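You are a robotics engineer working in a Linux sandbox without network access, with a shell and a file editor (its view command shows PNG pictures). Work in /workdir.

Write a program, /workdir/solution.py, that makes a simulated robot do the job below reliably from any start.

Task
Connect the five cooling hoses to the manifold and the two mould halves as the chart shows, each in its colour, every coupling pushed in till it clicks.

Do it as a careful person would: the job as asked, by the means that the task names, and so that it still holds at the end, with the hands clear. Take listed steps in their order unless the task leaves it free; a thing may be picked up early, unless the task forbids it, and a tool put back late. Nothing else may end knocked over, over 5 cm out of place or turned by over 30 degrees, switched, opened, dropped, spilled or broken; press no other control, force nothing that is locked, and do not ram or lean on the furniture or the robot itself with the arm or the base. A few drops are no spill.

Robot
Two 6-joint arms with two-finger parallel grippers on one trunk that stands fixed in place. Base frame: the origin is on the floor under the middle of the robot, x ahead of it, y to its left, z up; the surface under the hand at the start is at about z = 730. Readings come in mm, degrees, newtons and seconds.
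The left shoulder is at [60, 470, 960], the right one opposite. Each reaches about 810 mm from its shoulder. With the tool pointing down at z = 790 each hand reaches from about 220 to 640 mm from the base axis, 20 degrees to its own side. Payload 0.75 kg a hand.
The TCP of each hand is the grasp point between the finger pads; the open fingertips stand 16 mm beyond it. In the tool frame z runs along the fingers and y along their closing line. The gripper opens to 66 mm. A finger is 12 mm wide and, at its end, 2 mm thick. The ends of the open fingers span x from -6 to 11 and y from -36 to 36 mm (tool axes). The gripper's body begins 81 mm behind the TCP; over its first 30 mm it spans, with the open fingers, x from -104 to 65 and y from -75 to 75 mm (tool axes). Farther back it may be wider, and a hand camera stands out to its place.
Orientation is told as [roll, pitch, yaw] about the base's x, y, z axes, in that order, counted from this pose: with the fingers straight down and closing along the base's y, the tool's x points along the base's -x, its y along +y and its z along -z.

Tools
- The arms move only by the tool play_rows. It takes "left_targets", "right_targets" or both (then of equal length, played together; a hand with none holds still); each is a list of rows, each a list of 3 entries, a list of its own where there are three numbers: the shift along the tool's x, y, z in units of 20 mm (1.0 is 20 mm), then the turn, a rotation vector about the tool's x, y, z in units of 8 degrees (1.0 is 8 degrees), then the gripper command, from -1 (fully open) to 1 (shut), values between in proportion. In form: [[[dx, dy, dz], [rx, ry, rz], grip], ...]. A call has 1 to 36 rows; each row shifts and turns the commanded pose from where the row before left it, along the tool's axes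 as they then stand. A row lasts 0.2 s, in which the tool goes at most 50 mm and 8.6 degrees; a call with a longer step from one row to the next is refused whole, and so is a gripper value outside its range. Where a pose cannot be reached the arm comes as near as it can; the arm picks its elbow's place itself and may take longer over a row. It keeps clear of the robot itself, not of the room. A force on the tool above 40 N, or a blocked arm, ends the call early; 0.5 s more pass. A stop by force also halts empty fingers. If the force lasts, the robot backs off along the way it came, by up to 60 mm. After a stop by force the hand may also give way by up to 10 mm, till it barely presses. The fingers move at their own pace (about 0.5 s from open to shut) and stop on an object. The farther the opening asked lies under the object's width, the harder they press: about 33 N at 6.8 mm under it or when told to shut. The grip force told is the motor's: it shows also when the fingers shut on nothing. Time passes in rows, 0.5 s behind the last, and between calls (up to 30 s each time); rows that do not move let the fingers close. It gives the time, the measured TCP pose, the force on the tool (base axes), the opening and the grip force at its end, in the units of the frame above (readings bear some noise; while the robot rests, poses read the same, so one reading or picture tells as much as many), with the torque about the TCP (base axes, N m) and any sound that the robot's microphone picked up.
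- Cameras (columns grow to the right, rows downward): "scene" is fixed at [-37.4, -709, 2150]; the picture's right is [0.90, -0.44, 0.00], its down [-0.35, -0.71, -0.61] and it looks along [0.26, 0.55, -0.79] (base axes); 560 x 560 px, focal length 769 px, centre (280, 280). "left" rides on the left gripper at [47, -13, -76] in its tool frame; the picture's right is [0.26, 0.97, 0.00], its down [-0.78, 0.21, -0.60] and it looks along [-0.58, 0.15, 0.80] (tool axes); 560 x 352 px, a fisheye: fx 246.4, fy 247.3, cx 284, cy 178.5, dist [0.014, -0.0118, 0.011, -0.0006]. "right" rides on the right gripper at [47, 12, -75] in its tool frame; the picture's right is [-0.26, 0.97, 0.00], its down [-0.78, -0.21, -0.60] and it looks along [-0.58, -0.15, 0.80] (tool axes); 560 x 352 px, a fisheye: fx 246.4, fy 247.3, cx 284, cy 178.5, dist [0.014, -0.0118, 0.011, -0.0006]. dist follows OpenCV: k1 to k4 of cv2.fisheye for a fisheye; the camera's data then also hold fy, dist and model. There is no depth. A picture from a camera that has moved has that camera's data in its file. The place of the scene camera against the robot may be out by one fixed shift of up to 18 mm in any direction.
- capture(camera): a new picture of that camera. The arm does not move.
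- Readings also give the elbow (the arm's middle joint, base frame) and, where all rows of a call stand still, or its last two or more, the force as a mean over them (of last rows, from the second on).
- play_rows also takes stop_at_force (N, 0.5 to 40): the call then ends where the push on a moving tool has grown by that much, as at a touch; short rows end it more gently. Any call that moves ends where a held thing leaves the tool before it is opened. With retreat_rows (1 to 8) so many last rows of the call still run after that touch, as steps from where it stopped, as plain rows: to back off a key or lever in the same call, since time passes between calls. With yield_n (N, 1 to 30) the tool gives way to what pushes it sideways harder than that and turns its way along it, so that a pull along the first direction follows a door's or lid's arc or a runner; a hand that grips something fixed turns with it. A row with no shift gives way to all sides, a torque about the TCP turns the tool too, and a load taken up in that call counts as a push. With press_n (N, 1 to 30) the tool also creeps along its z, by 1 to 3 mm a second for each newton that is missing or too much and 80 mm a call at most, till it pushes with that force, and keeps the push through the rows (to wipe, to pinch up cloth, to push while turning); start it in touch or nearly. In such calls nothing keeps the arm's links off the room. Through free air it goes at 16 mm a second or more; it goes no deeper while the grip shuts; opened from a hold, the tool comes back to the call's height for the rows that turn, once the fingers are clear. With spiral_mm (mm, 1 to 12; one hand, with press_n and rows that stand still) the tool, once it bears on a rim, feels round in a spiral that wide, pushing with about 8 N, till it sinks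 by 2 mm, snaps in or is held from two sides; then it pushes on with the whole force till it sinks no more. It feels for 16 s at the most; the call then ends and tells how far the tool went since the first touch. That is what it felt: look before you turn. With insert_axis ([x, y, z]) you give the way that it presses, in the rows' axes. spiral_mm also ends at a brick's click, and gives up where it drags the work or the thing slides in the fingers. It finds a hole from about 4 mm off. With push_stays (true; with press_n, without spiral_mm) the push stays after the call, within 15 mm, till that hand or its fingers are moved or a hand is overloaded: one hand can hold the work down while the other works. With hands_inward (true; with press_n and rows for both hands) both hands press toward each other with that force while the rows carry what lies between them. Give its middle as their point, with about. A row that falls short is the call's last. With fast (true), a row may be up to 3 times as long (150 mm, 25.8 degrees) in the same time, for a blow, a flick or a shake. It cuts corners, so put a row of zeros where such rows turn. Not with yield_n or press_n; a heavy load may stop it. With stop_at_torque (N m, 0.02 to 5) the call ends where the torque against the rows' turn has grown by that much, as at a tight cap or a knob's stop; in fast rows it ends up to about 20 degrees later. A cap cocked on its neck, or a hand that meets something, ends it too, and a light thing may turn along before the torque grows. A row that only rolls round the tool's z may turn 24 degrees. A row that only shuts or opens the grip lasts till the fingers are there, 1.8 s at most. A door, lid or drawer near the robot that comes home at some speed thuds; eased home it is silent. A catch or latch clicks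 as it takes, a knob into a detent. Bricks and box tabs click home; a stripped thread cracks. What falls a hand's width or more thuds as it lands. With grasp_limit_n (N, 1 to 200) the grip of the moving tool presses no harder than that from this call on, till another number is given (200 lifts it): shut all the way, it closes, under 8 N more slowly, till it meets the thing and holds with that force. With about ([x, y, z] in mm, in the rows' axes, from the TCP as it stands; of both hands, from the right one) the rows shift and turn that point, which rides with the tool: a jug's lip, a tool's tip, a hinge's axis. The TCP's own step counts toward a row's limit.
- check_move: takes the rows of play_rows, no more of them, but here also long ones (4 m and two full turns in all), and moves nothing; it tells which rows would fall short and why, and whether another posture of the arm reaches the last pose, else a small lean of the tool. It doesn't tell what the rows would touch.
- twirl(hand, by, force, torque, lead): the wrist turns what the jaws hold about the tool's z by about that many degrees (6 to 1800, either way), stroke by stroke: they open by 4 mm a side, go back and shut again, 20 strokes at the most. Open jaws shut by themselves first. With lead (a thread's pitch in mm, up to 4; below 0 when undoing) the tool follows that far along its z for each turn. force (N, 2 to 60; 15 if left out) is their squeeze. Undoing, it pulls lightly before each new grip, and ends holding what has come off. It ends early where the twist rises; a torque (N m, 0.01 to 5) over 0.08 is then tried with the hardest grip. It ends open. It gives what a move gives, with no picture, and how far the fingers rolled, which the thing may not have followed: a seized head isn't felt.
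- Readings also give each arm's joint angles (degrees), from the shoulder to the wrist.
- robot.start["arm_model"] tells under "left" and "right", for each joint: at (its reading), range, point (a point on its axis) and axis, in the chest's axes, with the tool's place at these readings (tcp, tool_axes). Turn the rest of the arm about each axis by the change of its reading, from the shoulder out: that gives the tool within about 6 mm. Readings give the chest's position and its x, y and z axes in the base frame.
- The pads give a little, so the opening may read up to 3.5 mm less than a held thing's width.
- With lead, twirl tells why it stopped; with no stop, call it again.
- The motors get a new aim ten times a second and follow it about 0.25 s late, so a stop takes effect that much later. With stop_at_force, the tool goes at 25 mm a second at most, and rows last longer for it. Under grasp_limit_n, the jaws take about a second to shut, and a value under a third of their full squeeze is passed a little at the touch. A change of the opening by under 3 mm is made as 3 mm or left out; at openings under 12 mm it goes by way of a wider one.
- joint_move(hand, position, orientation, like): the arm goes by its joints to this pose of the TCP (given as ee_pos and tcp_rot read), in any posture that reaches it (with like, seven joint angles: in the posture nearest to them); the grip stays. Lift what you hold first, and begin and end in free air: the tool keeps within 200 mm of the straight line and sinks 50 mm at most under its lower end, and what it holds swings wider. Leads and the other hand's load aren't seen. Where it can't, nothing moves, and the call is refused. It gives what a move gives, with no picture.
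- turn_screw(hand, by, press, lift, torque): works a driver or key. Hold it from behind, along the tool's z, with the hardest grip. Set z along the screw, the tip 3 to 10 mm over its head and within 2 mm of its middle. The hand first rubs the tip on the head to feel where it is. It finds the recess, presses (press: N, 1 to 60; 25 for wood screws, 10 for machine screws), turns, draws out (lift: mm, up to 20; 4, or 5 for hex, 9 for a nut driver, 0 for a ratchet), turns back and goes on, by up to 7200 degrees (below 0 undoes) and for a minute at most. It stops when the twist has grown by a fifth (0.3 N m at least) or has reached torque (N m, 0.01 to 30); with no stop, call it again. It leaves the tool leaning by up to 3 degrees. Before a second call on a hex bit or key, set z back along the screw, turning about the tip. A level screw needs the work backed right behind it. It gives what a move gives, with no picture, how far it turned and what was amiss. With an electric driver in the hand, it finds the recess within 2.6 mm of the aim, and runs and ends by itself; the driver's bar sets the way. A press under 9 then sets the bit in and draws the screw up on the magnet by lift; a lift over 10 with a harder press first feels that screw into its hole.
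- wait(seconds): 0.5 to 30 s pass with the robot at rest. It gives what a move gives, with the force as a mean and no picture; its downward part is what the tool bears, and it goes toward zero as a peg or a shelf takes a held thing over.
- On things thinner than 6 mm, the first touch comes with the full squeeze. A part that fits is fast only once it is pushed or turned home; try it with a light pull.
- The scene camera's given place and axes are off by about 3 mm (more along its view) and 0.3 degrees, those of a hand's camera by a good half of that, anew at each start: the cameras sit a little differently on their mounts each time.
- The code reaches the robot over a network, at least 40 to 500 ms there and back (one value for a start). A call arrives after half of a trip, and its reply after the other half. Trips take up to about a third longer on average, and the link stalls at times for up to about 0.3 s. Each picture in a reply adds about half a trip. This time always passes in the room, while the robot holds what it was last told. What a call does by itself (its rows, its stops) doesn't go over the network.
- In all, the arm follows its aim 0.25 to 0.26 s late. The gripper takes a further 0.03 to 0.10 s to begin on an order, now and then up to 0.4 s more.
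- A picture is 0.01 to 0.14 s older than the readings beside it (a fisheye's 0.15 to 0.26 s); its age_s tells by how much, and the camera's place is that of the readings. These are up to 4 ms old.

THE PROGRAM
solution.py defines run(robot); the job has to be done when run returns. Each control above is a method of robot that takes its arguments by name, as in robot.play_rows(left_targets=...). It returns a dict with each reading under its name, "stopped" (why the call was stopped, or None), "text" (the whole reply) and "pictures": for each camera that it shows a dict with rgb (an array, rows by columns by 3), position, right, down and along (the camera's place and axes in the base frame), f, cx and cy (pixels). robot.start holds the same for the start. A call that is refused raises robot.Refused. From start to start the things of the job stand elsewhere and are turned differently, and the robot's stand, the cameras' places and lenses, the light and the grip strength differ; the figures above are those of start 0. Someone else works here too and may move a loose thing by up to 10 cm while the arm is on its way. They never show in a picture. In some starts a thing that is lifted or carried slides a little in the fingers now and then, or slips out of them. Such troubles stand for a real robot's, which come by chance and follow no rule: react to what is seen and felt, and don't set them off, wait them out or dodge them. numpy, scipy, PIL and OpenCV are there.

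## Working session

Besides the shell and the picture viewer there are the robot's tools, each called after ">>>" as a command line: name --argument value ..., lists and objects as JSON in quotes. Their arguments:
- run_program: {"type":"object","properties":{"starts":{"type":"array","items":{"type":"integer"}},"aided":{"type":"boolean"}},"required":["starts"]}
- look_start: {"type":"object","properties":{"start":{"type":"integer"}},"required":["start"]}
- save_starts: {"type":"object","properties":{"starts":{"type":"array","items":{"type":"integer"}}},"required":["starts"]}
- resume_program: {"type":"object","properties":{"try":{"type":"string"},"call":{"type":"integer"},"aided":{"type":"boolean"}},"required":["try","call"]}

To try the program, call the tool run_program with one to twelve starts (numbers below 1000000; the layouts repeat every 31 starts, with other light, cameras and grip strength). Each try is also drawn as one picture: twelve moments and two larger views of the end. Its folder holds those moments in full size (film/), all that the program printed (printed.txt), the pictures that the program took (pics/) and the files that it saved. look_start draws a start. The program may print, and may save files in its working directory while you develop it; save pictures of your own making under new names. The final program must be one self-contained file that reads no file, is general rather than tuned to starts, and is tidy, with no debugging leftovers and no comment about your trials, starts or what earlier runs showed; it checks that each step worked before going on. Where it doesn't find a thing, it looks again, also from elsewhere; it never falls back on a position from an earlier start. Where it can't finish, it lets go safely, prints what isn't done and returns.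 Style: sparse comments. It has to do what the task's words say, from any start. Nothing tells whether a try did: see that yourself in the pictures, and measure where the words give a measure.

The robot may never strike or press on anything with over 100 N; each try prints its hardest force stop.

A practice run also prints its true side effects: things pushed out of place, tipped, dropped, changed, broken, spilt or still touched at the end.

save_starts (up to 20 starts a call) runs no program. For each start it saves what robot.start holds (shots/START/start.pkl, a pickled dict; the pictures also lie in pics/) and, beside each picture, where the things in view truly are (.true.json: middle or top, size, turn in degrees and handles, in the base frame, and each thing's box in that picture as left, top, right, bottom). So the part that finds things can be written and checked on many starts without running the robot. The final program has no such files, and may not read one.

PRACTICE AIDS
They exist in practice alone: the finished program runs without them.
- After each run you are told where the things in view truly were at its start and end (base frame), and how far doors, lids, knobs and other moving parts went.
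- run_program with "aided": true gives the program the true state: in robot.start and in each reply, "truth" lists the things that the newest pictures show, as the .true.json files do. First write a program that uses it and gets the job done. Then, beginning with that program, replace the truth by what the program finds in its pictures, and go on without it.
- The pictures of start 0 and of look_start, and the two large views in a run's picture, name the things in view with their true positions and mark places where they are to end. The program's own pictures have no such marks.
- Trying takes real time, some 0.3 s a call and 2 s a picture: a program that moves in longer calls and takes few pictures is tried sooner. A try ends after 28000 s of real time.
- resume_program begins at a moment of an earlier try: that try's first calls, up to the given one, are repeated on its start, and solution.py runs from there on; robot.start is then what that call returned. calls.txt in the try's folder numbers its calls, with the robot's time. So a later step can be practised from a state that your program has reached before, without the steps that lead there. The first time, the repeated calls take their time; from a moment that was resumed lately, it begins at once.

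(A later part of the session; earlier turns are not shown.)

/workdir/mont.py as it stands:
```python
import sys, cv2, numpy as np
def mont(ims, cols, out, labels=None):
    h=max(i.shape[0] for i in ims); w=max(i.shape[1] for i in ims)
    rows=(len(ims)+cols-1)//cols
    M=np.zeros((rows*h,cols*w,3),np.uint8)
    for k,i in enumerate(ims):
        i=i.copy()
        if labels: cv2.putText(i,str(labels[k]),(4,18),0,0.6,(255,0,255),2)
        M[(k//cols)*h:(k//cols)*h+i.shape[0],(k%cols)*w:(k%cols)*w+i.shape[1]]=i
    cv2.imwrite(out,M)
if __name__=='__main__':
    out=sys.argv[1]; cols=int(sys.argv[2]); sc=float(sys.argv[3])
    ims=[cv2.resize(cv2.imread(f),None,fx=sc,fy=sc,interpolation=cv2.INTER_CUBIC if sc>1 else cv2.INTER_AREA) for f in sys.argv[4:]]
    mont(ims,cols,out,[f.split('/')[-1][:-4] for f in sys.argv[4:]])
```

```bash
cd /workdir && cat src/g_act.py && cat src/d_arm.py
```

```text
# ---------------------------------------------------------------- handling the hoses

def sighted(views, grasp, within):
    """The grasp, moved to where close pictures show the thing."""
    if grasp.coupling:
        guess = grasp.coupling
        if grasp.grounded and abs(rise_of(guess.axis)) < 8:
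            guess = replace(guess, centre=np.r_[guess.centre[:2], SLEEVE_RADIUS], axis=heading(yaw_of(guess.axis)))
        seen = CouplingFit(views, guess).solve([5, 5, 2 * len(views)], [8, 3 * len(views)])
        pr('hover', seen.centre, seen.centre - grasp.coupling.centre, '%.0f %.0f m %.2f' % (yaw_of(seen.axis), rise_of(seen.axis), seen.match), truth_near(seen.centre))
        if seen.match > .25 and seen.is_near(grasp.coupling, within, 20):
            return grasp.moved_to(seen)
    else:
        offsets = np.outer(np.arange(-within, within + .1, .5), unit(cross(UP, grasp.axis)))
        strips = grasp.middle + offsets[:, None] + np.outer(np.arange(-12, 13, 3), grasp.axis)
        shown = sample(views[-1].maps, views[-1].project(strips))[..., COLOURS.index(grasp.colour)].mean(1)
        shown = ndi.gaussian_filter1d(shown, 5, mode='constant')
        best = np.argmax(shown - norm(offsets) / 60)
        pr('hover hose', offsets[best], '%.2f' % shown[best])
        if shown[best] > .45:
            return replace(grasp, middle=grasp.middle + offsets[best])
    raise Setback('it is not where it was')


def touch_down(rig, arm, pose, start, beyond):
    """Lowers the fingers by steps till they bear on something or are so far beyond the pose. Gives their height over it."""
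    height = np.inf
    for distance in np.arange(start, -beyond - 10, -3.):
        rig.move(arm, backed_off(pose, distance), free=False, pace=5)
        last, height = height, arm.pose()[2] - pose[2]
        pr('down', distance, arm.pose() - pose, arm.force)
        if height < -beyond:
            break
        if last - height < 1.2:
            rig.move(arm, arm.pose(), free=False)
            break
    return height


def pick(rig, grasp):
    """Looks at the thing from close by, lowers the fingers round it and shuts them. Gives the grasp as made."""
    arm, other = grasp.arm, rig.other(grasp.arm)
    above, hover, _ = grasp.way_in()
    arm.grip = 1 - grasp.opening / 33
    rig.swing({arm: above, other: PARKED[other.side]})
    side_views = []
    if grasp.coupling and not (grasp.grounded and abs(rise_of(grasp.axis)) < 8):
        across = unit(cross(UP, grasp.axis))
        rig.move(arm, moved(hover, 20 * UP - 40 * np.copysign(1, across[0]) * across), rest=2)
        side_views.append(rig.look(arm))
    rig.move(arm, hover, rest=2)
    grasp = sighted([*side_views, rig.look(arm)], grasp, 14)
    rig.move(arm, backed_off(grasp.pose(), 24), rest=2)
    with suppress(Setback):
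        grasp = sighted([*side_views, rig.look(arm)], grasp, 8)
    pose = grasp.pose()
    rig.move(arm, backed_off(pose, 24), rest=2)
    rig.settle(arm, backed_off(pose, 22))
    if touch_down(rig, arm, pose, 5, 5 if grasp.grounded else -1) > 4.5 + abs(grasp.roll) / 8:
        raise Setback('the fingers came down on something')
    rig.jaws(arm, 0 if grasp.coupling else 3)
    pr('shut', arm.opening, arm.pose() - pose, arm.force)
    if not -3.6 < arm.opening - 2 * grasp.radius < 1:
        raise Setback('the fingers did not shut on it')
    arm.laden = True
    return grasp


def carry(rig, arm, way):
    """Follows the poses with a hose in the hand. Goes back along them if it is caught."""
    for n, pose in enumerate(way):
        with suppress(Setback):
            rig.move(arm, pose, pace=12, free=False)
        pr('carry', n, arm.pose()[:3] - pose[:3], arm.force, arm.opening)
        if norm(arm.pose()[:3] - pose[:3]) > 17:
            rig.move(arm, *way[max(n - 1, 0)::-1], pace=12, free=False)
            lower(rig, arm)
            rig.jaws(arm, 25)
            arm.laden = False
            raise Setback('the hose is caught')
        arm.learn_sag()


def lower(rig, arm):
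    """Lowers a hand by steps, till the fingers are on the table or on what lies there."""
    pose = arm.pose()
    for height in (30, 22, 15, 9):
        rig.move(arm, at_height(pose, height), free=False, pace=8)
        if arm.pose()[2] > height + 4:
            return


def let_go(rig, arm):
    """Opens the fingers and draws the hand up out of the hoses."""
    rig.jaws(arm, max(25, arm.opening))
    arm.laden = False
    clear = backed_off(arm.pose(), 45)
    rig.move(arm, clear, at_height(clear, max(clear[2], TRAVEL_HEIGHT)), pace=14)


def push(rig, arm, aim, force):
    """Pushes toward the socket while the hand circles about a pose, a little under it, so that the coupling does not jam."""
    aim = np.r_[arm.pose()[0] + 1, aim[1], aim[2] - .08 * force, aim[3:]]
    circle = [moved(aim, (turn / 4, .1 * force * np.sin(turn), .2 * force * np.cos(turn))) for turn in np.arange(1, 7) * np.pi / 3]
    with suppress(Setback):
        rig.move(arm, *circle, moved(aim, 2 * AHEAD), free=False, force=min(force, arm.hardest_push(arm.q)) * AHEAD)


def push_home(rig, arm, goal, forces):
    """Pushes ever harder till a click is heard or the fingers have slid to the goal, and steers them to stay in line with it."""
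    aim = goal.copy()
    for force in forces:
        if rig.clicked or arm.pose()[0] > goal[0]:
            break
        aim[1:3] += .8 * (goal - arm.pose())[1:3]
        push(rig, arm, aim, force)
        pr('push', force, (arm.pose() - goal)[:3] + 15 * AHEAD, arm.force)
    relax(rig, arm)


def relax(rig, arm):
    for _ in range(3):
        with suppress(Setback):
            return rig.move(arm, arm.pose(), free=False)


def push_from_behind(rig, arm, rear):
    """Takes the hose at a coupling's rear, where the fingers cannot slide, and pushes till it clicks. Tells whether it was there."""
    for back, higher in ((6, 2), (-1, 1.5), (7, 4)):
        if rig.clicked:
            break
        pose = backed_off(moved(rear, -back * AHEAD), -3)
        rig.jaws(arm, 23)
        rig.move(arm, pose, pace=6)
        rig.settle(arm, pose)
        rig.jaws(arm, 0)
        pr('ferrule', arm.opening, arm.pose() - pose)
        if arm.opening < 4:
            return False
        push_home(rig, arm, moved(pose, (15 + back, 0, higher)), (12, 17, 21, 25, 28))
    return True


def reseat(rig, coupling):
    """Pushes a coupling home that stands out of its socket. Tells whether it was there."""
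    options = [(*plugging_pose(arm, coupling.socket, 20), arm) for arm in rig.arms]
    pose, _, arm = min(options, key=lambda option: option[1] + 100 * (option[2].spare_reach(option[0]) < 10))
    pose[0], pose[2] = coupling.centre[0] - HALF_COUPLING, pose[2] + MOUTH[2]
    arm.grip, rig.clicked = 1 - 23 / 33, False
    rig.swing({arm: at_height(backed_off(pose, 55), TRAVEL_HEIGHT), rig.other(arm): PARKED[rig.other(arm).side]})
    rig.move(arm, backed_off(pose, 55), rest=2)
    seen = SeatedFit([rig.look(arm)], coupling).solve([4, 4, .5], [5, 1])
    pr('reseat', coupling.socket, seen.centre - SOCKETS[coupling.socket], seen.match, truth_near(seen.centre))
    if seen.match > .3:
        pose[:2] = seen.at(-HALF_COUPLING)[:2]
    rig.move(arm, backed_off(pose, 20))
    return push_from_behind(rig, arm, pose)


class Plugging:
    """Brings the coupling in a hand into a socket by sight and pushes it home."""
    NUDGES = ((0, 0), (0, .5), (.4, -2.2), (.4, 2.3), (2.4, .5), (-2.2, 0), (2.2, -1.8), (0, 3.5), (0, 0))
    LOOKOUTS = ((-24, 0, 0), (-28, 0, -5), (-20, 2, 3), (-32, -3, 2), (-18, 0, -6))

    def __init__(self, rig, grasp, socket):
        self.rig, self.arm, self.socket = rig, grasp.arm, socket
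        self.mouth = SOCKETS[socket] + MOUTH
        self.way = way_to_socket(grasp, socket)
        p, R = tool_frame(grasp.pose() if grasp.grounded else np.r_[self.arm.pose()[:3], grasp.pose()[3:]])
        centre = (grasp.coupling.centre - p) @ R * [1, 0, 1]
        self.held = self.taken = replace(grasp.coupling, centre=centre, axis=grasp.coupling.axis @ R)
        self.farther = self.arm.farther

    def held_tip(self):
        """The tip in the tool frame. One finger hides part of the coupling, which so seems to lie toward the other."""
        tip = self.held.at(HALF_COUPLING)
        return tip + self.farther * unit(tip - self.arm.camera) + .03 * self.arm.camera * LEFT

    def tip(self):
        p, R = tool_frame(self.arm.pose())
        return p + R @ self.held_tip() - self.mouth

    def pose_for(self, *tip):
        """The hand's pose with the coupling along the socket's axis and its tip so far from the mouth."""
        R = tool_frame(self.way[-1])[1]
        R = rot(cross(R @ self.held.axis, AHEAD)) @ R
        return pose_of(self.mouth + tip - R @ self.held_tip(), R)

    def look_from(self, pose):
        self.rig.move(self.arm, pose, rest=2)
        if self.arm.opening < 11:
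            raise Setback('the coupling slipped out')
        return self.rig.look(self.arm)

    def see_coupling(self):
        """Tips the hand forward to see against the table how the coupling sits in the fingers."""
        view = self.look_from(self.way[-1] + [-65, 0, -5, 0, -15, 0])
        p, R = view.tool
        seen = replace(self.taken, centre=p + R @ self.taken.centre, axis=R @ self.taken.axis)
        axes = np.c_[seen.axis, R[:, 1], cross(seen.axis, R[:, 1])]
        seen = HeldFit([view], seen, blur=.6).solve([5, 1.5, .3], [.3, 8], axes)
        self.held = replace(seen, centre=(seen.centre - p) @ R, axis=seen.axis @ R)
        pr('held', self.held.centre, 'from', self.taken.centre, 'ang', np.degrees(np.arcsin(self.held.axis[1:])), '%.0f' % np.degrees(np.arcsin(self.taken.axis[2])), 'm %.2f' % seen.match, view.sockets, 'now', self.tip(), truth_near(seen.centre))
        if seen.match < .3:
            raise Setback('the coupling is not seen in the fingers')
        if room_clearance(self.arm, self.pose_for(8, 0, 0), hand_points(15)) < 0 or self.arm.spare_reach(self.pose_for(8, 0, 0)) < 5:
            raise Setback('the coupling sits badly in the fingers')

    def see_socket(self):
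        """Looks from places where the near finger leaves the socket in sight."""
        for n, tip in enumerate(self.LOOKOUTS):
            tip = rot(AHEAD * np.radians(self.way[-1][5])) @ (tip + .3 * self.arm.camera * LEFT)
            sockets = self.look_from(self.pose_for(*tip)).sockets
            pr('rings', sockets, self.tip())
            if self.socket in sockets or sockets and n >= 2:
                return
        raise Setback('the socket is not seen')

    def enter(self, across):
        """Tells whether the tip found the socket's mouth, and then pushes on till it clicks or the fingers slide."""
        rig, arm = self.rig, self.arm
        for depth in (-14, -8, -3.5):
            rig.move(arm, self.pose_for(depth, *across))
        pr('near', self.tip())
        rig.move(arm, self.pose_for(1.3, *across), free=False, pace=2)
        pr('touch', self.tip(), arm.force)
        aim, depths = self.pose_for(LATCH_DEPTH + 1, *across), []
        for force in (6, 10, 13):
            push(rig, arm, aim, force)
            pr('push', force, self.tip(), arm.force)
            aim[1:3] = arm.pose()[1:3]
            depths.append(self.tip()[0])
            gain = depths[-1] - depths[0]
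            if rig.clicked or force > 6 and (depths[-1] > 6.5 or gain > 2):
                push_home(rig, arm, aim, (14, 17, 20, 23))
                return True
            if depths[-1] < .8 or force > 6 and depths[-1] < 2.5 and gain < 1:
                break
        relax(rig, arm)
        return False

    def find_mouth(self):
        for across in self.NUDGES:
            self.see_coupling()
            self.see_socket()
            if self.enter(np.multiply(across, (np.sign(self.arm.chain.shoulder[1]), 1))):
                self.arm.farther += .5 * np.clip(self.farther - self.arm.farther, -3, 3)
                return
            # The tip met the face, which tells how far from the camera it truly is.
            self.farther -= 1.15 * np.clip(self.tip()[0] - .4, -4, 4)
            pr('missed', self.farther)
            self.rig.move(self.arm, self.pose_for(-12, 0, 0), pace=4)
        raise Setback('the coupling does not go in')

    def put_back(self):
        """Lays the coupling down as it lay, but beyond its socket, so that the hose is not pushed toward the table's edge."""
        pose, place = self.arm.pose(), self.way[1].copy()
        side = np.sign(place[3])
        place[1] = side * max(side * place[1], side * pose[1] + 70)
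        self.rig.move(self.arm, moved(pose, -20 * AHEAD), self.way[-2], place, pace=10, free=False)

    def run(self):
        rig, arm = self.rig, self.arm
        carry(rig, arm, self.way[:-1])
        rig.clicked = False
        try:
            self.find_mouth()
        except Setback:
            if not rig.clicked:
                self.put_back()
                raise
        rig.plugged.add(self.socket)
        arm.laden = False
        rear = self.mouth + (min(self.tip()[0], 7) - 2 * HALF_COUPLING) * AHEAD
        push_from_behind(rig, arm, np.r_[rear, self.pose_for(0, 0, 0)[3:]])
        if not rig.clicked:
            raise Setback('the coupling did not click')

# ---------------------------------------------------------------- moving the arms

class Setback(Exception):
    """A step did not work and has to be planned anew."""


class Arm:
    """One arm. Its aim leads the joints by their friction, their sag and any wanted push."""
    FRICTION = np.radians([.22, .52, .28, .06, .04, .08])
    STIFFNESS = np.array([100, 250, 230, 40, 130, 35.])
    MOST_LEAD = np.radians(6.6)

    def __init__(self, side, calibration, reply):
        self.side, self.calibration, self.chain = side, calibration, calibration.chains[side]
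        self.grip, self.laden = -1., False
        self.camera, self.farther = None, 0.
        self.read(reply)
        self.aim, self.sag, self.lean = self.q, np.zeros(6), np.zeros(6)

    def read(self, reply):
        axes = Rotation.from_euler('xyz', reply[self.side + '_tcp_rot'], degrees=True).as_matrix() @ TOOL_DOWN
        self.told = np.array(reply[self.side + '_ee_pos'], float), axes
        coarse = np.radians(np.array(reply[self.side + '_joint angles'])[JOINTS])
        fine = self.chain.ik(*self.told, coarse)
        self.q = fine if np.abs(fine - coarse).max() < .005 else coarse
        self.opening = reply[self.side + '_gripper_width']
        self.force = np.array(reply[self.side + '_contact_force'])

    def pose(self):
        return pose_of(*self.calibration.tool(self.side, self.q))

    def joints(self, pose, like=None):
        """The joint readings at which the tool truly has this pose."""
        p, R = self.calibration.to_base(*tool_frame(pose))
        q = self.chain.ik(p, R, like)
        return q - self.calibration.offsets(self.side, q)

    def spare_reach(self, pose):
        return self.chain.spare_reach(*self.calibration.to_base(*tool_frame(pose)))

    def path(self, poses, start=None, q=None, pace=18):
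        """Joints along straight lines through the poses."""
        q = self.q if q is None else q
        if start is None:
            start = self.pose()
            start[3] = poses[0][3] + wrap(start[3] - poses[0][3])
        path = []
        for a, b in zip([start, *poses], poses):
            for t in np.linspace(0, 1, int(max(norm(b[:3] - a[:3]) / pace, np.abs(b - a)[3:].max() / 5)) + 2)[1:]:
                q = self.joints(a + t * (b - a), q)
                path.append(q)
        return path

    def give(self, force, q):
        """How far the joints yield to a force with which the held point pushes."""
        p, R, axes, points = self.chain.frames(q)
        return cross(axes, p + R @ HELD_POINT - points) @ force / 1000 / self.STIFFNESS

    def hardest_push(self, q):
        """The push toward the sockets beyond which the arm would count as blocked."""
        return self.MOST_LEAD / np.abs(self.give(AHEAD, q)).max()

    def rows(self, path, force):
        rows, last, give = [], self.q, self.give(force, self.q)
        for q in path:
            goal = np.clip(q, *self.chain.limits)
            going = np.abs(goal - last) > np.radians(.04)
            self.lean = np.where(going, np.sign(goal - last), self.lean)
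            last = np.where(going, goal, last)
            rows += self._rows_to(goal + self.sag + self.lean * self.FRICTION + give)
        return rows

    def _rows_to(self, aim):
        (a, A), (b, B) = self.chain.fk(self.aim), self.chain.fk(aim)
        turn = np.degrees(rotvec(A.T @ B))
        if norm(b - a) > 42 or norm(turn) > 8 or np.abs(aim - self.aim).max() > np.radians(12):
            return self._rows_to((self.aim + aim) / 2) + self._rows_to(aim)
        self.aim = aim
        return [[((b - a) @ A / 20).tolist(), (turn / 8).tolist(), self.grip]]

    def still(self, count):
        return [[[0, 0, 0], [0, 0, 0], self.grip]] * count

    def learn_sag(self):
        self.sag = np.clip(self.aim - self.q - self.lean * self.FRICTION, -.15, .15)


class Rig:
    """The robot with both arms and their cameras."""

    def __init__(self, robot):
        self.robot = robot
        chest = np.array(robot.start['chest position'])
        self.calibration = Calibration({side: Chain(robot.start['arm_model'][side], chest) for side in SIDES})
        self.arms = [Arm(side, self.calibration, robot.start) for side in SIDES]
        self.clicked = False
        self.plugged = set()

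    def other(self, arm):
        return self.arms[arm is self.arms[0]]

    def _listen(self, reply):
        self.clicked |= any(sound in str(reply.get('heard')) for sound in ('snap', 'click'))

    def _send(self, rows):
        length = max(map(len, rows.values()))
        rows = {arm.side + '_targets': own + arm.still(length - len(own)) for arm, own in rows.items()}
        for first in range(0, length, 36):
            try:
                reply = self.robot.play_rows(**{name: own[first:first + 36] for name, own in rows.items()})
                stopped = reply['stopped']
            except self.robot.Refused as refusal:
                reply, stopped = self.robot.wait(seconds=.5), str(refusal)
            self._listen(reply)
            for arm in self.arms:
                arm.read(reply)
                if stopped and arm.side + '_targets' in rows:
                    arm.aim = arm.q
            if stopped:
                raise Setback(stopped)

    def play(self, paths, force=np.zeros(3), free=True, rest=1):
        """Plays paths of joints for one arm or both; free says that nothing is being touched."""
        self._send({arm: arm.rows(path, force) + arm.still(rest) for arm, path in paths.items()})
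        for arm in paths if free else ():
            arm.learn_sag()

    def move(self, arm, *poses, pace=18, **how):
        self.play({arm: arm.path(poses, pace=pace)}, **how)

    def swing(self, poses):
        """Takes hands to poses by the joints' shortest way, high over the table."""
        self.play({arm: list(np.linspace(arm.q, arm.joints(pose), 3)[1:]) for arm, pose in poses.items()}, rest=2)

    def settle(self, arm, pose, within=1., tries=3):
        for _ in range(tries):
            if norm(arm.pose()[:3] - pose[:3]) < within:
                return
            self.move(arm, pose)

    def jaws(self, arm, opening):
        arm.grip = float(np.clip(1 - opening / 33, -1, 1))
        self._send({arm: arm.still(1)})

    def look(self, arm, *taken):
        reply = self.robot.capture(camera=arm.side)
        self._listen(reply)
        view = View(reply['pictures'][arm.side], arm.told, arm.opening)
        arm.camera = view.mount[0]
        view.sockets = self.calibration.observe(view, arm.side, arm.q, self.plugged | set(taken))
        return view.mind_blocks()
```

```bash
cd /workdir && cat src/a_geo.py src/y_log.py; cat t4.py ev.sh
```

```text
"""Connects the five cooling hoses of the cup mould as its chart shows.

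Lengths are in mm. Unless told otherwise, places are in the mould's frame: the origin is on the
table under socket A, x runs into the sockets, y to the left along their row and z up.
"""
from collections import Counter
from contextlib import suppress
from dataclasses import dataclass, replace
from functools import lru_cache
from itertools import combinations, islice, product

import cv2
import numpy as np
from scipy import ndimage as ndi
from scipy.spatial import cKDTree
from scipy.spatial.transform import Rotation

SIDES = ('left', 'right')
AHEAD, LEFT, UP = np.eye(3)
TOOL_DOWN = np.diag([-1., 1., -1.])
JOINTS = [0, 1, 3, 4, 5, 6]
TABLE_HEIGHT = 730.

CHART = (('blue', 'A', '1'), ('red', 'B', '3'), ('blue', '2', 'C'), ('red', '4', 'F'), ('yellow', 'D', 'E'))
COLOUR_AT = {socket: colour for colour, *sockets in CHART for socket in sockets}
COLOURS = ('red', 'blue', 'yellow')
BRASS = COLOURS.index('yellow')
HOSE_LENGTH = {'red': 420., 'blue': 420., 'yellow': 250.}
HOSE_RADIUS = 4.
SLEEVE_RADIUS = 8.
HALF_COUPLING = 24.
SEATED = 12.
LATCH_DEPTH = 14.

SOCKET_HEIGHT = 46.
RING_RADIUS = 10.
MOUTH = np.array([-1., 0., -.4])
SOCKETS = {name: np.array([0., -along, SOCKET_HEIGHT])
           for name, along in zip('AB1234CDEF', (0, 44, 146, 190, 234, 278, 368, 412, 456, 500))}
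SOCKET_PAINT = ['grey'] * 2 + ['blue'] * 2 + ['red'] * 2 + ['grey'] * 4
BLOCKS = (('grey', (1, -87, 0), (106, 43, 86)), ('blue', (1, -212, 0), (60, -113, 86)),
          ('red', (1, -311, 0), (60, -212, 86)), ('grey', (1, -530, 0), (106, -338, 86)),
          ('grey', (35, -500, 86), (100, -368, 122)))
KEEP_OUT = (((-300, -1000, 0), (300, -685, 55)), ((135, -700, 0), (300, 100, 400)))
ROBOT_STAND = (-500, -1000, 0), (175, 1000, 838)
TABLE_EDGE = -263.
TABLE_TOP = (-255, -660), (0, 165)
LAY_DOWN = (-225, -600), (-60, 110)
TRAVEL_HEIGHT = 175.
CARRY_HEIGHT = 85.

# Poses of the left and the right hand: x, y, z, yaw, pitch, roll.
PARKED = {'left': np.array([-220, 110, 215, 0, 0, 0.]), 'right': np.array([-220, -800, 215, 0, 0, 0.])}
SURVEY_STOPS = np.array([[(-237, -125, 185, -20, 10, 10), (-238, -470, 185, 32, 27, 0)],
                         [(-96, -20, 185, -5, -25, -15), (-236, -378, 185, 0, 27, 5)],
                         [(-60, -105, 185, -10, 0, -18), (-95, -475, 185, -5, -25, 20)],
                         [(-238, -190, 185, -20, 20, 0), (-104, -570, 185, 20, -26, 0)]], float)
CHECK_STOPS = [(side, sockets, np.array([-5, y, 135, 0, 0, 0.]))
               for side, sockets, y in (('left', 'AB1', -60), ('left', '1234', -200), ('right', 'CDEF', -445))]

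# Sections of a finger: tool z, half width along x, inner and outer face beyond the half opening.
FINGER = np.array([(20, 6, 0, 2), (0, 13, 1, 7), (-20, 19, 2, 15), (-35, 24, 3, 21),
                   (-50, 27, 4, 24), (-62, 22, 4, 24), (-77, 21, 4, 24)], float)
FINGER_TIP = FINGER[0, 0]
HELD_POINT = np.array([0., 0., 14.])


# ---------------------------------------------------------------- geometry

def norm(v):
    return np.linalg.norm(v, axis=-1)


def unit(v):
    return v / (norm(v)[..., None] + 1e-12)


def cross(a, b):
    return np.stack([a[..., 1] * b[..., 2] - a[..., 2] * b[..., 1],
                     a[..., 2] * b[..., 0] - a[..., 0] * b[..., 2],
                     a[..., 0] * b[..., 1] - a[..., 1] * b[..., 0]], -1)


def rot(w):
    return cv2.Rodrigues(np.asarray(w, float))[0]


def rotvec(R):
    return Rotation.from_matrix(R).as_rotvec()


def heading(yaw, rise=0.):
    yaw, rise = np.broadcast_arrays(np.radians(yaw), np.radians(rise))
    return np.stack([np.cos(yaw) * np.cos(rise), np.sin(yaw) * np.cos(rise), np.sin(rise)], -1)


def yaw_of(v):
    return np.degrees(np.arctan2(v[..., 1], v[..., 0]))


def rise_of(v):
    return np.degrees(np.arcsin(np.clip(unit(v)[..., 2], -1, 1)))


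def wrap(degrees):
    return (degrees + 180) % 360 - 180


def ramp(v, low, high):
    return np.clip((v - low) / (high - low), 0, 1)


def box_distance(points, low, high):
    outside = np.maximum(np.subtract(low, points), points - np.asarray(high))
    return norm(np.maximum(outside, 0)) + np.minimum(outside.max(-1), 0)


def block_distance(points):
    return np.min([box_distance(points, low, high) for _, low, high in BLOCKS], 0)


def finger_points(opening, sections=FINGER):
    """Outline points in the tool frame, by finger and section."""
    return np.array([[[(x, side * (opening / 2 + y), z) for x in np.linspace(-half, half, 5) for y in (inner, outer)]
                      for z, half, inner, outer in sections] for side in (-1, 1)])


def tool_frame(pose):
    """The TCP's place and axes for a pose: x, y, z of the held point, then yaw, pitch and roll."""
    yaw, pitch, roll = np.radians(pose[3:])
    R = rot(UP * yaw) @ rot(AHEAD * roll) @ rot(-LEFT * pitch) @ TOOL_DOWN
    return pose[:3] - R @ HELD_POINT, R


def pose_of(p, R):
    yaw, roll, nod = Rotation.from_matrix(R @ TOOL_DOWN).as_euler('ZXY', degrees=True)
    return np.r_[p + R @ HELD_POINT, yaw, -nod, roll]


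def moved(pose, shift):
    return pose + np.r_[shift, 0, 0, 0]


class Chain:
    """Kinematics of one arm in the base frame, from the robot's own description."""

    def __init__(self, model, chest):
        self.at = np.radians(np.array(model['at'])[JOINTS])
        self.limits = np.radians(np.array(model['range'])[JOINTS].T + [[1], [-1]])
        self.points = np.array(model['point'])[JOINTS] + chest
        self.axes = unit(np.array(model['axis'])[JOINTS])
        self.p = np.array(model['tcp']) + chest
        self.R = Rotation.from_matrix(np.array(model['tool_axes']).T).as_matrix()
        self.shoulder, elbow, wrist = self.points[[1, 2, 4]]
        links, forward = np.array([elbow - self.shoulder, wrist - elbow]), cross(self.axes[1], UP)
        lifts = np.arctan2(links[:, 2], links @ forward)
        self.links = norm(links)
        self.wrist = (wrist - self.p) @ self.R
        self.arm_at = np.array([np.radians(yaw_of(forward)) * self.axes[0, 2], -lifts[0], lifts[0] - lifts[1]])
        basis = np.array([self.axes[3], self.axes[4], cross(self.axes[3], self.axes[4])]).T
        self.basis = Rotation.from_matrix(basis).as_matrix()
        self.wrist_at = np.arctan2(-self.axes[5] @ self.basis[:, 2], self.axes[5] @ self.basis[:, 0])

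    def frames(self, q):
        R, t, axes, points = np.eye(3), np.zeros(3), [], []
        for a, c, turn in zip(self.axes, self.points, q - self.at):
            axes.append(R @ a)
            points.append(R @ c + t)
            Ri = rot(a * turn)
            t = t + R @ (c - Ri @ c)
            R = R @ Ri
        return R @ self.p + t, R @ self.R, np.array(axes), np.array(points)

    def fk(self, q):
        return self.frames(q)[:2]

    def _arm_angles(self, d):
        upper, fore = self.links
        reach = np.clip(norm(d), 100, upper + fore - 3)
        lift = np.arctan2(d[2], np.hypot(*d[:2])) + np.arccos((upper ** 2 + reach ** 2 - fore ** 2) / (2 * upper * reach))
        bend = np.arccos((reach ** 2 - upper ** 2 - fore ** 2) / (2 * upper * fore))
        return np.array([np.arctan2(d[1], d[0]) * self.axes[0, 2], -lift, bend])

    def spare_reach(self, p, R):
        return sum(self.links) - norm(p + R @ self.wrist - self.shoulder)

    def ik(self, p, R, like=None):
        """Joints for a pose, or as near as the arm reaches, with the wrist nearest to like."""
        turns = self._arm_angles(p + R @ self.wrist - self.shoulder) - self.arm_at
        upper = rot(self.axes[0] * turns[0]) @ rot(self.axes[1] * (turns[1] + turns[2]))
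        M = self.basis.T @ upper.T @ R @ self.R.T @ self.basis @ rot(LEFT * self.wrist_at)
        wrist = np.array([np.arctan2(M[1, 0], -M[2, 0]), np.arccos(np.clip(M[0, 0], -1, 1)), np.arctan2(M[0, 1], M[0, 2])])
        both = self.at[3:] + [wrist, wrist * [1, -1, 1] + [np.pi, 0, np.pi]] - LEFT * self.wrist_at
        near = np.zeros(3) if like is None else like[3:]
        both = near + (both - near + np.pi) % (2 * np.pi) - np.pi
        return np.r_[self.at[:3] + turns, both[np.abs(both - near)[:, 0].argmin()]]

    def well_within_limits(self, q):
        return np.minimum(q - self.limits[0], self.limits[1] - q).min() > np.radians(4)

# ---- development only
import pickle, sys, time, traceback, copy
np.set_printoptions(linewidth=200, suppress=True, precision=1)
LOG = []; OUT = []; STATE = {}; RESUME = None
def pr(*a):
    if not OUT: OUT.append(open('out.txt', 'w'))
    print(STATE.get('n', 0), *a, file=OUT[0], flush=True)
class Spy:
    def __init__(s, robot):
        s.r = robot; s.start = RESUME['start'] if RESUME else robot.start; s.Refused = robot.Refused
        STATE['n'] = RESUME['base'] if RESUME else 0
        LOG.append(('start', {}, s.start, dict(base=STATE['n'], cal=RESUME and RESUME['cal'])))
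    def __getattr__(s, name):
        def f(**k):
            o = getattr(s.r, name)(**k); STATE['n'] += 1
            job = STATE['job']; rig = job.rig
            if 'truth' in o and name == 'capture': STATE['truth'] = o['truth']
            o2 = dict(o); o2.pop('text', None)
            if name == 'capture':
                o2['pictures'] = {c: {**d, 'rgb': cv2.imencode('.png', d['rgb'])[1]} for c, d in o['pictures'].items()}
            elif o['stopped'] or o.get('heard'): pr('   **', o['stopped'], o.get('heard'))
            STATE['reply'] = o if name != 'capture' else STATE.get('reply')
            LOG.append((name, k if name == 'capture' else {n: len(v) if isinstance(v, list) else v for n, v in k.items()}, o2,
                        dict(tag=STATE.get('tag'), cal=copy.deepcopy({n: v for n, v in vars(rig.calibration).items() if n != 'chains'}), job=dict(plugged=copy.copy(job.plugged), vain_rounds=job.vain_rounds),
                             arms={a.side: dict(lean=a.lean, aim=a.aim, sag=a.sag, grip=a.grip, laden=a.laden, camera=a.camera, farther=a.farther) for a in rig.arms})))
            if STATE['n'] % 100 == 0: save()
            return o
        return f
def save(): pickle.dump(LOG, open('log.pkl', 'wb'))
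def begin(robot):
    job = STATE['job'] = Job(Spy(robot))
    if RESUME:
        vars(job.rig.calibration).update(copy.deepcopy(RESUME['cal'])); vars(job).update(RESUME['job'] or {}); job.rig.plugged = job.plugged
        for a in job.rig.arms: vars(a).update(RESUME['arms'][a.side])
    return job
def truth_near(p):
    cal = STATE['job'].rig.calibration
    T = [((np.array(t['centre']) - cal.x[:3]) @ rot(UP * cal.x[3]), t['tilt'], t['centre']) for t in STATE.get('truth') or [] if t['name'].endswith('coupling')]
    if T:
        t = min(T, key=lambda t: norm(t[0] - p)); return 'TRUE %s tilt %s' % (t[0] - p, t[1])
    return ''
def tag(name):
    STATE['k'] = STATE.get('k', 0) + (name == 'survey'); STATE['tag'] = '%s_%d' % (name, STATE['k'])
    return 'cpu %.0f' % time.process_time()
def show(job):
    sv = job.survey
    pr('survey', STATE['k'], sv.margins, 'cpu %.0f' % time.process_time())
    for h in job.hoses:
        if len(h.sockets()) < 2: pr('  ', h.colour, h.sure, *['%s %.0f m%.2f' % (e.socket or e.centre, yaw_of(e.axis), e.match) for e in h.ends], h.line[-1] if len(h.ends) < 2 else '')
    out = []
    for c, *ss in CHART:
        for s in ss:
            if s in job.plugged:
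                f = SeatedFit(sv.views, seated_in(s)).solve([3, 3, 3], [2, 2]); out.append('%s %s %.2f' % (s, f.centre - SOCKETS[s], f.match))
    if out: pr('   seated', *out)
    g = np.moveaxis(sv.grid[..., :2].max(-1), 0, -1); k = 3
    im = np.clip(g @ np.array([[0, 0, 255], [255, 60, 0], [0, 255, 255]], np.float32), 0, 255).astype(np.uint8)
    im = cv2.resize(im[::-1, ::-1], None, fx=k, fy=k)
    px = lambda p: np.int32((np.array(sv.SHAPE[:2]) - .5 - (p[..., :2] - sv.LOW[:2]) / 3) * k)[..., ::-1]
    for h in job.hoses:
        cv2.polylines(im, [px(h.line)], False, dict(red=(180, 180, 255), blue=(255, 220, 150), yellow=(255, 255, 255))[h.colour], 2 if len(h.sockets()) == 2 else 1)
        for a in h.ends: cv2.arrowedLine(im, tuple(px(a.at(-24))), tuple(px(a.at(24))), (255, 0, 255), 2)
    cv2.imwrite('top%02d.png' % STATE['k'], im)
# offline planning: t4.py run:surveytag ...
exec(open('t5.py').read().split("if __name__")[0])
def tag(n): return ''
def show(j): pass
class Done(Exception): pass
def pick(rig,g): raise Done
_L={}
def mkjob(run,tg):
    if run not in _L: _L.clear(); _L[run]=rawlog(run)
    L=_L[run]; idx=[i for i,e in enumerate(L) if e[0]=='capture' and e[3]['tag']=='survey_'+tg][:8]
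    class R: start=L[0][2]
    job=Job(R); vars(job.rig.calibration).update(L[min(idx[-1]+1,len(L)-1)][3]['cal'])
    job.plugged|=L[idx[0]][3]['job']['plugged']; job.vain_rounds=L[idx[0]][3]['job']['vain_rounds']
    job.survey=Survey([view_at(L,i) for i in idx]); job.hoses=[h for c in COLOURS for h in job.survey.hoses(c,job.plugged,[])]
    for h in job.hoses:
        if len(h.sockets())<2: pr('  ', h.colour, h.sure, *['%s %.0f m%.2f' % (e.socket or e.centre, yaw_of(e.axis), e.match) for e in h.ends], h.line[-1] if len(h.ends) < 2 else '')
    return job
if __name__=='__main__':
  ims=[]
  for a in sys.argv[1:]:
    print('==',a); job=mkjob(*a.split(':')); t=time.time()
    try: print(job.step())
    except Done: pass
    print('time %.1f'%(time.time()-t)); ims.append(cv2.resize(topview(job.survey,job.hoses),None,fx=.6,fy=.6,interpolation=cv2.INTER_AREA))
  mont(ims,3,'v/a.png',sys.argv[1:])
grep -E "^[0-9]+ (survey|PLUG|SHIFT|SETBACK|RESEAT|END)" runs/$1/out.txt | sed 's/  */ /g;s/\[ /[/g;s/ cpu.*//;s/survey \([0-9]*\).*/#\1/' | awk '/#/{printf "\n%s ", $2; next} {printf "%s | ", $0}' | cut -c1-250; echo
```

```bash
cd /workdir && sh ev.sh 031_start52; cat tops.py; cat t5.py | head -60
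```

```text
#1 26 PLUG yellow E left [-79. -411.7 10.6 -91.5 27.8 7. ] 25.0 | 
#2 94 SHIFT yellow D right False [-135.5 -395.8 20.8 109.5 3.9 0. ] 22.0 by [-109.2 -470.1 141.6 109.5] 112 to [-90. -370. 30. 94.5] | 
#3 126 PLUG yellow D right [-126.8 -260.5 10.8 80.2 25.5 -7. ] 25.0 | 
#4 181 SHIFT red F right False [-59.3 -438.9 7.4 -85.6 1.9 13. ] 22.0 by [-89.1 -384.2 85. -85.6] 85 to [-105. -490. 30. -85.6] | 
#5 214 PLUG red F right [-109.8 -522.8 9.3 -89.8 18.7 0. ] 30.0 | 
#6 259 PLUG red 4 left [-117.2 -139.4 11.8 68.5 23.7 20. ] 30.0 | 
#7 306 PLUG red B left [-121.7 9.6 8.7 83. 21.4 0. ] 30.0 | 
#8 365 SHIFT red 3 left False [-179.2 -230.7 16. -95.5 16. 13. ] 22.0 by [-182.4 -139.8 175. -95.5] 175 to [-90. -175. 30. -95.5] | 
#9 399 PLUG red 3 left [-87. -379.1 11.4 -66. 29.1 -7. ] 30.0 | 459 SETBACK the coupling did not click | 470 RESEAT 3 [-12. -234. 46.] | 
#10 492 SHIFT red 3 left False [-170.6 -343.9 42.7 -99.7 0. 0. ] 22.0 by [-158.1 -270.9 97.7 -99.7] 93 to [-120. -295. 30. -99.7] | 508 SETBACK the hose is caught | 
#11 531 SHIFT red 3 left False [-163.7 -141.7 16.8 -104.5 -4. 0. ] 22.0 by [-145.9 -72.9 166.9 -104.5] 175 to [-60. -85. 30. -104.5] | 
#12 562 PLUG blue C left [-209.8 -344.4 8.5 -95.5 20.1 0. ] 21.0 | 
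#13 616 SHIFT blue 2 left True [-210. -28. 9.2 -93.4 19.4 0. ] 30.0 by [-208.9 -9.8 85. -93.4] 85 to [-165. -25. 30. -93.4] | 
#14 652 SHIFT blue 2 left True [-169.5 -26.2 7.2 78.7 1.1 0. ] 30.0 by [-169.7 -27.2 85. 78.7] 85 to [-135. 5. 30. 78.7] | 
#15 689 SHIFT blue 2 left True [-139.8 -1.9 7.3 81.1 2. 0. ] 30.0 by [-140.1 -3.8 85. 81.1] 85 to [-90. 20. 30. 81.1] | 720 RESEAT F [-14.5 -499.2 46. ] | 
#16 770 SHIFT blue 2 left True [-109.4 -10.7 8.7 -110.3 19.4 0. ] 30.0 by [-103.1 6.4 85. -110.3] 85 to [-105. 35. 30. -110.3] | 
#17 808 PLUG blue 2 left [-120. -9.7 10.8 71. 21. -14. ] 25.0 | 
#18 852 PLUG blue A left [-234.8 -16.3 9.6 106.7 20.7 0. ] 30.0 | 
#19 898 SHIFT blue 1 right False [-139.1 -321.8 15.3 108. 24. 0. ] 22.0 by [-148.9 -291.7 85. 108. ] 85 to [-210. -325. 30. 93.] | 917 SETBACK the hose is caught | 
#20 940 SHIFT blue 1 left False [-164.2 -271. 20.4 -72.3 14. 0. ] 17.0 by [-191.1 -186.9 108. -72.3] 108 to [-135. -250. 30. -57.3] | 
#21 972 PLUG blue 1 left [-112.4 -328.7 13.2 -64.2 1.8 0. ] 30.0 | 
#22 
#23 
#24 
#25 1063 SHIFT red 3 left False [-73.1 -180.8 71.4 -2.7 -20. 0. ] 22.0 by [-159.9 -178.2 138. -2.7] 138 to [-210. -250. 30. -92.7] | 1066 SETBACK it is not where it was | 
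#26 
#27 1092 END False ['1', '2', '4', 'A', 'B', 'C', 'D', 'E', 'F'] | 

import sys,cv2
from mont import mont
r=sys.argv[1]; ks=[int(a) for a in sys.argv[2:]]
mont([cv2.resize(cv2.imread('runs/%s/top%02d.png'%(r,k)),None,fx=.55,fy=.55,interpolation=cv2.INTER_AREA) for k in ks],3,'v/a.png',ks)
exec(open('dev.py').read())
import re
def rawlog(run): return pickle.load(open('runs/'+run+'/log.pkl','rb'))
def view_at(L,i):
    """View of log entry i, placed with the calibration that the run had after it."""
    st=L[0][2]; cal=Calibration({h:Chain(st['arm_model'][h],np.array(st['chest position'])) for h in SIDES})
    vars(cal).update(L[min(i+1,len(L)-1)][3]['cal'])
    j=i
    while L[j][0]=='capture': j-=1
    side=L[i][1]['camera']; a=Arm(side,cal,L[j][2]); d=dict(L[i][2]['pictures'][side]); d['rgb']=cv2.imdecode(d['rgb'],1)
    v=View(d,a.told,a.opening); v.rgb=d['rgb']; v.side=side; v.truth=L[i][2].get('truth'); v.cal=cal; v.arm=a
    return cal.place(v,side,a.q).mind_blocks()
if __name__=='__main__':
  D=[]
  for run in sys.argv[1:]:
    L=rawlog(run); base=L[0][3]['base']; colour='red'; socket='B'
    for l in open('runs/%s/out.txt'%run):
        w=l.split()
        if len(w)>2 and w[1]=='PLUG': colour,socket=w[2],w[3]
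        if len(w)>2 and w[1]=='held':
            n=[float(x) for x in re.findall(r'-?\d+\.?\d*',l)]; i=int(w[0])-base
            j=i
            while L[j][0]=='capture': j-=1
            D.append(dict(run=run,call=int(w[0]),colour=colour,socket=socket,taken=np.array(n[4:7]),pitch=round(n[8]),L=[(L[0][0],L[0][1],{k:v for k,v in L[0][2].items() if k!='pictures'},L[0][3]),L[j],L[i],(0,0,0,L[min(i+1,len(L)-1)][3])]))
    print(run,len(D))
  pickle.dump(D,open('/tmp/held.pkl','wb'))
```

```bash
cd /workdir && python3 tops.py 031_start52 10 11 12 17 22 25; grep -E "^[0-9]+ (survey|   (red|blue|yellow))" runs/031_start52/out.txt | sed -n '/survey 10 /,$p' | cut -c1-200
```

```text
492 survey 10 {'red': [28, 516], 'blue': [2, 184, 184]} cpu 153
492    red True B 0 m1.00 [-172.2 -383.7   44.7]
492    blue True [-153.8 -497.5    9.5] -87 m1.06 [-224.2  -38.7    9.7] 107 m1.06 
492    blue True [-148.3  113.4    8.4] 84 m1.06 [-210.3 -348.5    8.5] -96 m1.05 
531 survey 11 {'red': [23, 516], 'blue': [2, 96, 186]} cpu 165
531    red True B 0 m1.00 [ -32.2 -287.2   26.7]
531    blue True [-224.7  -39.    10.3] 107 m1.06 [-153.5 -497.7    9.6] -87 m1.06 
531    blue True [-209.9 -348.1    8.4] -96 m1.06 [-148.8  113.5    8.2] 84 m0.90 
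562 survey 12 {'red': [168, 261, 540], 'blue': [1, 124, 156]} cpu 174
562    red True B 0 m1.00 [-146.8  -66.3  386. ]
562    blue True [-155.7 -495.1    9.5] -76 m1.06 [-227.8  -35.2    9.3] 99 m0.97 
562    blue True [-148.5  113.4    8.3] 84 m1.04 [-210.2 -348.3    8.8] -96 m1.02 
616 survey 13 {'red': [117, 516], 'blue': [23, 27, 180]} cpu 184
616    red True B 0 m1.00 [-413.9  -46.1   97. ]
616    blue False C 0 m1.00 [-209.8  -23.9    9.6] 87 m1.06 
616    blue False [-169.9 -495.8    9.5] -88 m1.06 [-238.6  -36.6    9.4] 105 m1.03 
652 survey 14 {'red': [166, 303, 540], 'blue': [21, 24, 176]} cpu 198
652    red True B 0 m1.00 [-151.2  -67.7  381.9]
652    blue False C 0 m1.00 [-168.7  -22.3    9.2] 79 m1.06 
652    blue False [-161.8 -486.8    9.5] -95 m1.06 [-242.5  -36.     9.4] 111 m1.03 
689 survey 15 {'red': [135, 310, 524], 'blue': [17, 18, 35]} cpu 213
689    red True B 0 m1.00 [-219.5 -306.6   86.7]
689    blue False C 0 m1.00 [-139.2    2.     9.3] 81 m1.06 
689    blue False [-222.3  -13.     9.2] 116 m1.06 [-129.4 -462.1   10.1] -94 m0.34 
770 survey 16 {'red': [157, 386, 537], 'blue': [28, 31, 138]} cpu 226
770    red True B 0 m1.00 [-400.2 -162.6   72.8]
770    blue False [-199.3    2.8    9.4] 109 m1.05 [-105.1 -425.7    7.4]
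770    blue False C 0 m1.00 [-108.    -6.9    9.1] 70 m0.96 
808 survey 17 {'red': [150, 353, 538], 'blue': [20, 59, 99]} cpu 239
808    red True B 0 m1.00 [-216.3 -307.6   85.9]
808    blue True C 0 m1.00 [-117.9   -5.3    8.9] 71 m1.06 
808    blue True [-165.3   24.7    9.3] 106 m1.02 [ -63.7 -428.4    9.5] -79 m0.88 
852 survey 18 {'red': [133, 252, 532], 'blue': [10, 53, 188]} cpu 251
852    red True B 0 m1.00 [-414.   -87.6   96.2]
852    blue True [-235.9  -12.6    9.9] 107 m1.06 [ -66.6 -444.2    9.9] -63 m0.72 
898 survey 19 {'red': [125, 326, 525], 'blue': [23, 83, 86]} cpu 264
898    red True B 0 m1.00 [-419.6  -90.9   87.7]
898    blue True A 0 m1.00 [-125.7 -361.    10.6] -72 m0.81 
940 survey 20 {'red': [135, 516], 'blue': [20, 516]} cpu 276
940    red True B 0 m1.00 [-210.  -300.8   78.2]
940    blue True A 0 m1.00 [-144.1 -326.7   22.5]
972 survey 21 {'red': [145, 516], 'blue': [13, 71, 520]} cpu 287
972    red True B 0 m1.00 [-155.8  -67.   379.8]
972    blue True A 0 m1.00 [-110.8 -332.    13.8] -64 m0.80 
1018 survey 22 {'red': [221, 558, 618]} cpu 298
1018    red True B 0 m1.00 [-421.   -88.5   96.8]
1030 survey 23 {'red': [230, 562, 627]} cpu 306
1030    red True B 0 m1.00 [-419.9  -88.    87.9]
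1042 survey 24 {'red': [313, 558, 689]} cpu 315
1042    red True B 0 m1.00 [-205.1 -288.9   74.4]
1063 survey 25 {'red': [146, 198, 549]} cpu 325
1063    red True B 0 m1.00 [  -1.2 -178.1    4.3]
1080 survey 26 {'red': [212, 610, 630]} cpu 331
1080    red True B 0 m1.00 [-423.  -110.4   94.1]
1092 survey 27 {'red': [244, 560, 611]} cpu 339
1092    red True B 0 m1.00 [-154.2  -80.2  381.2]
```

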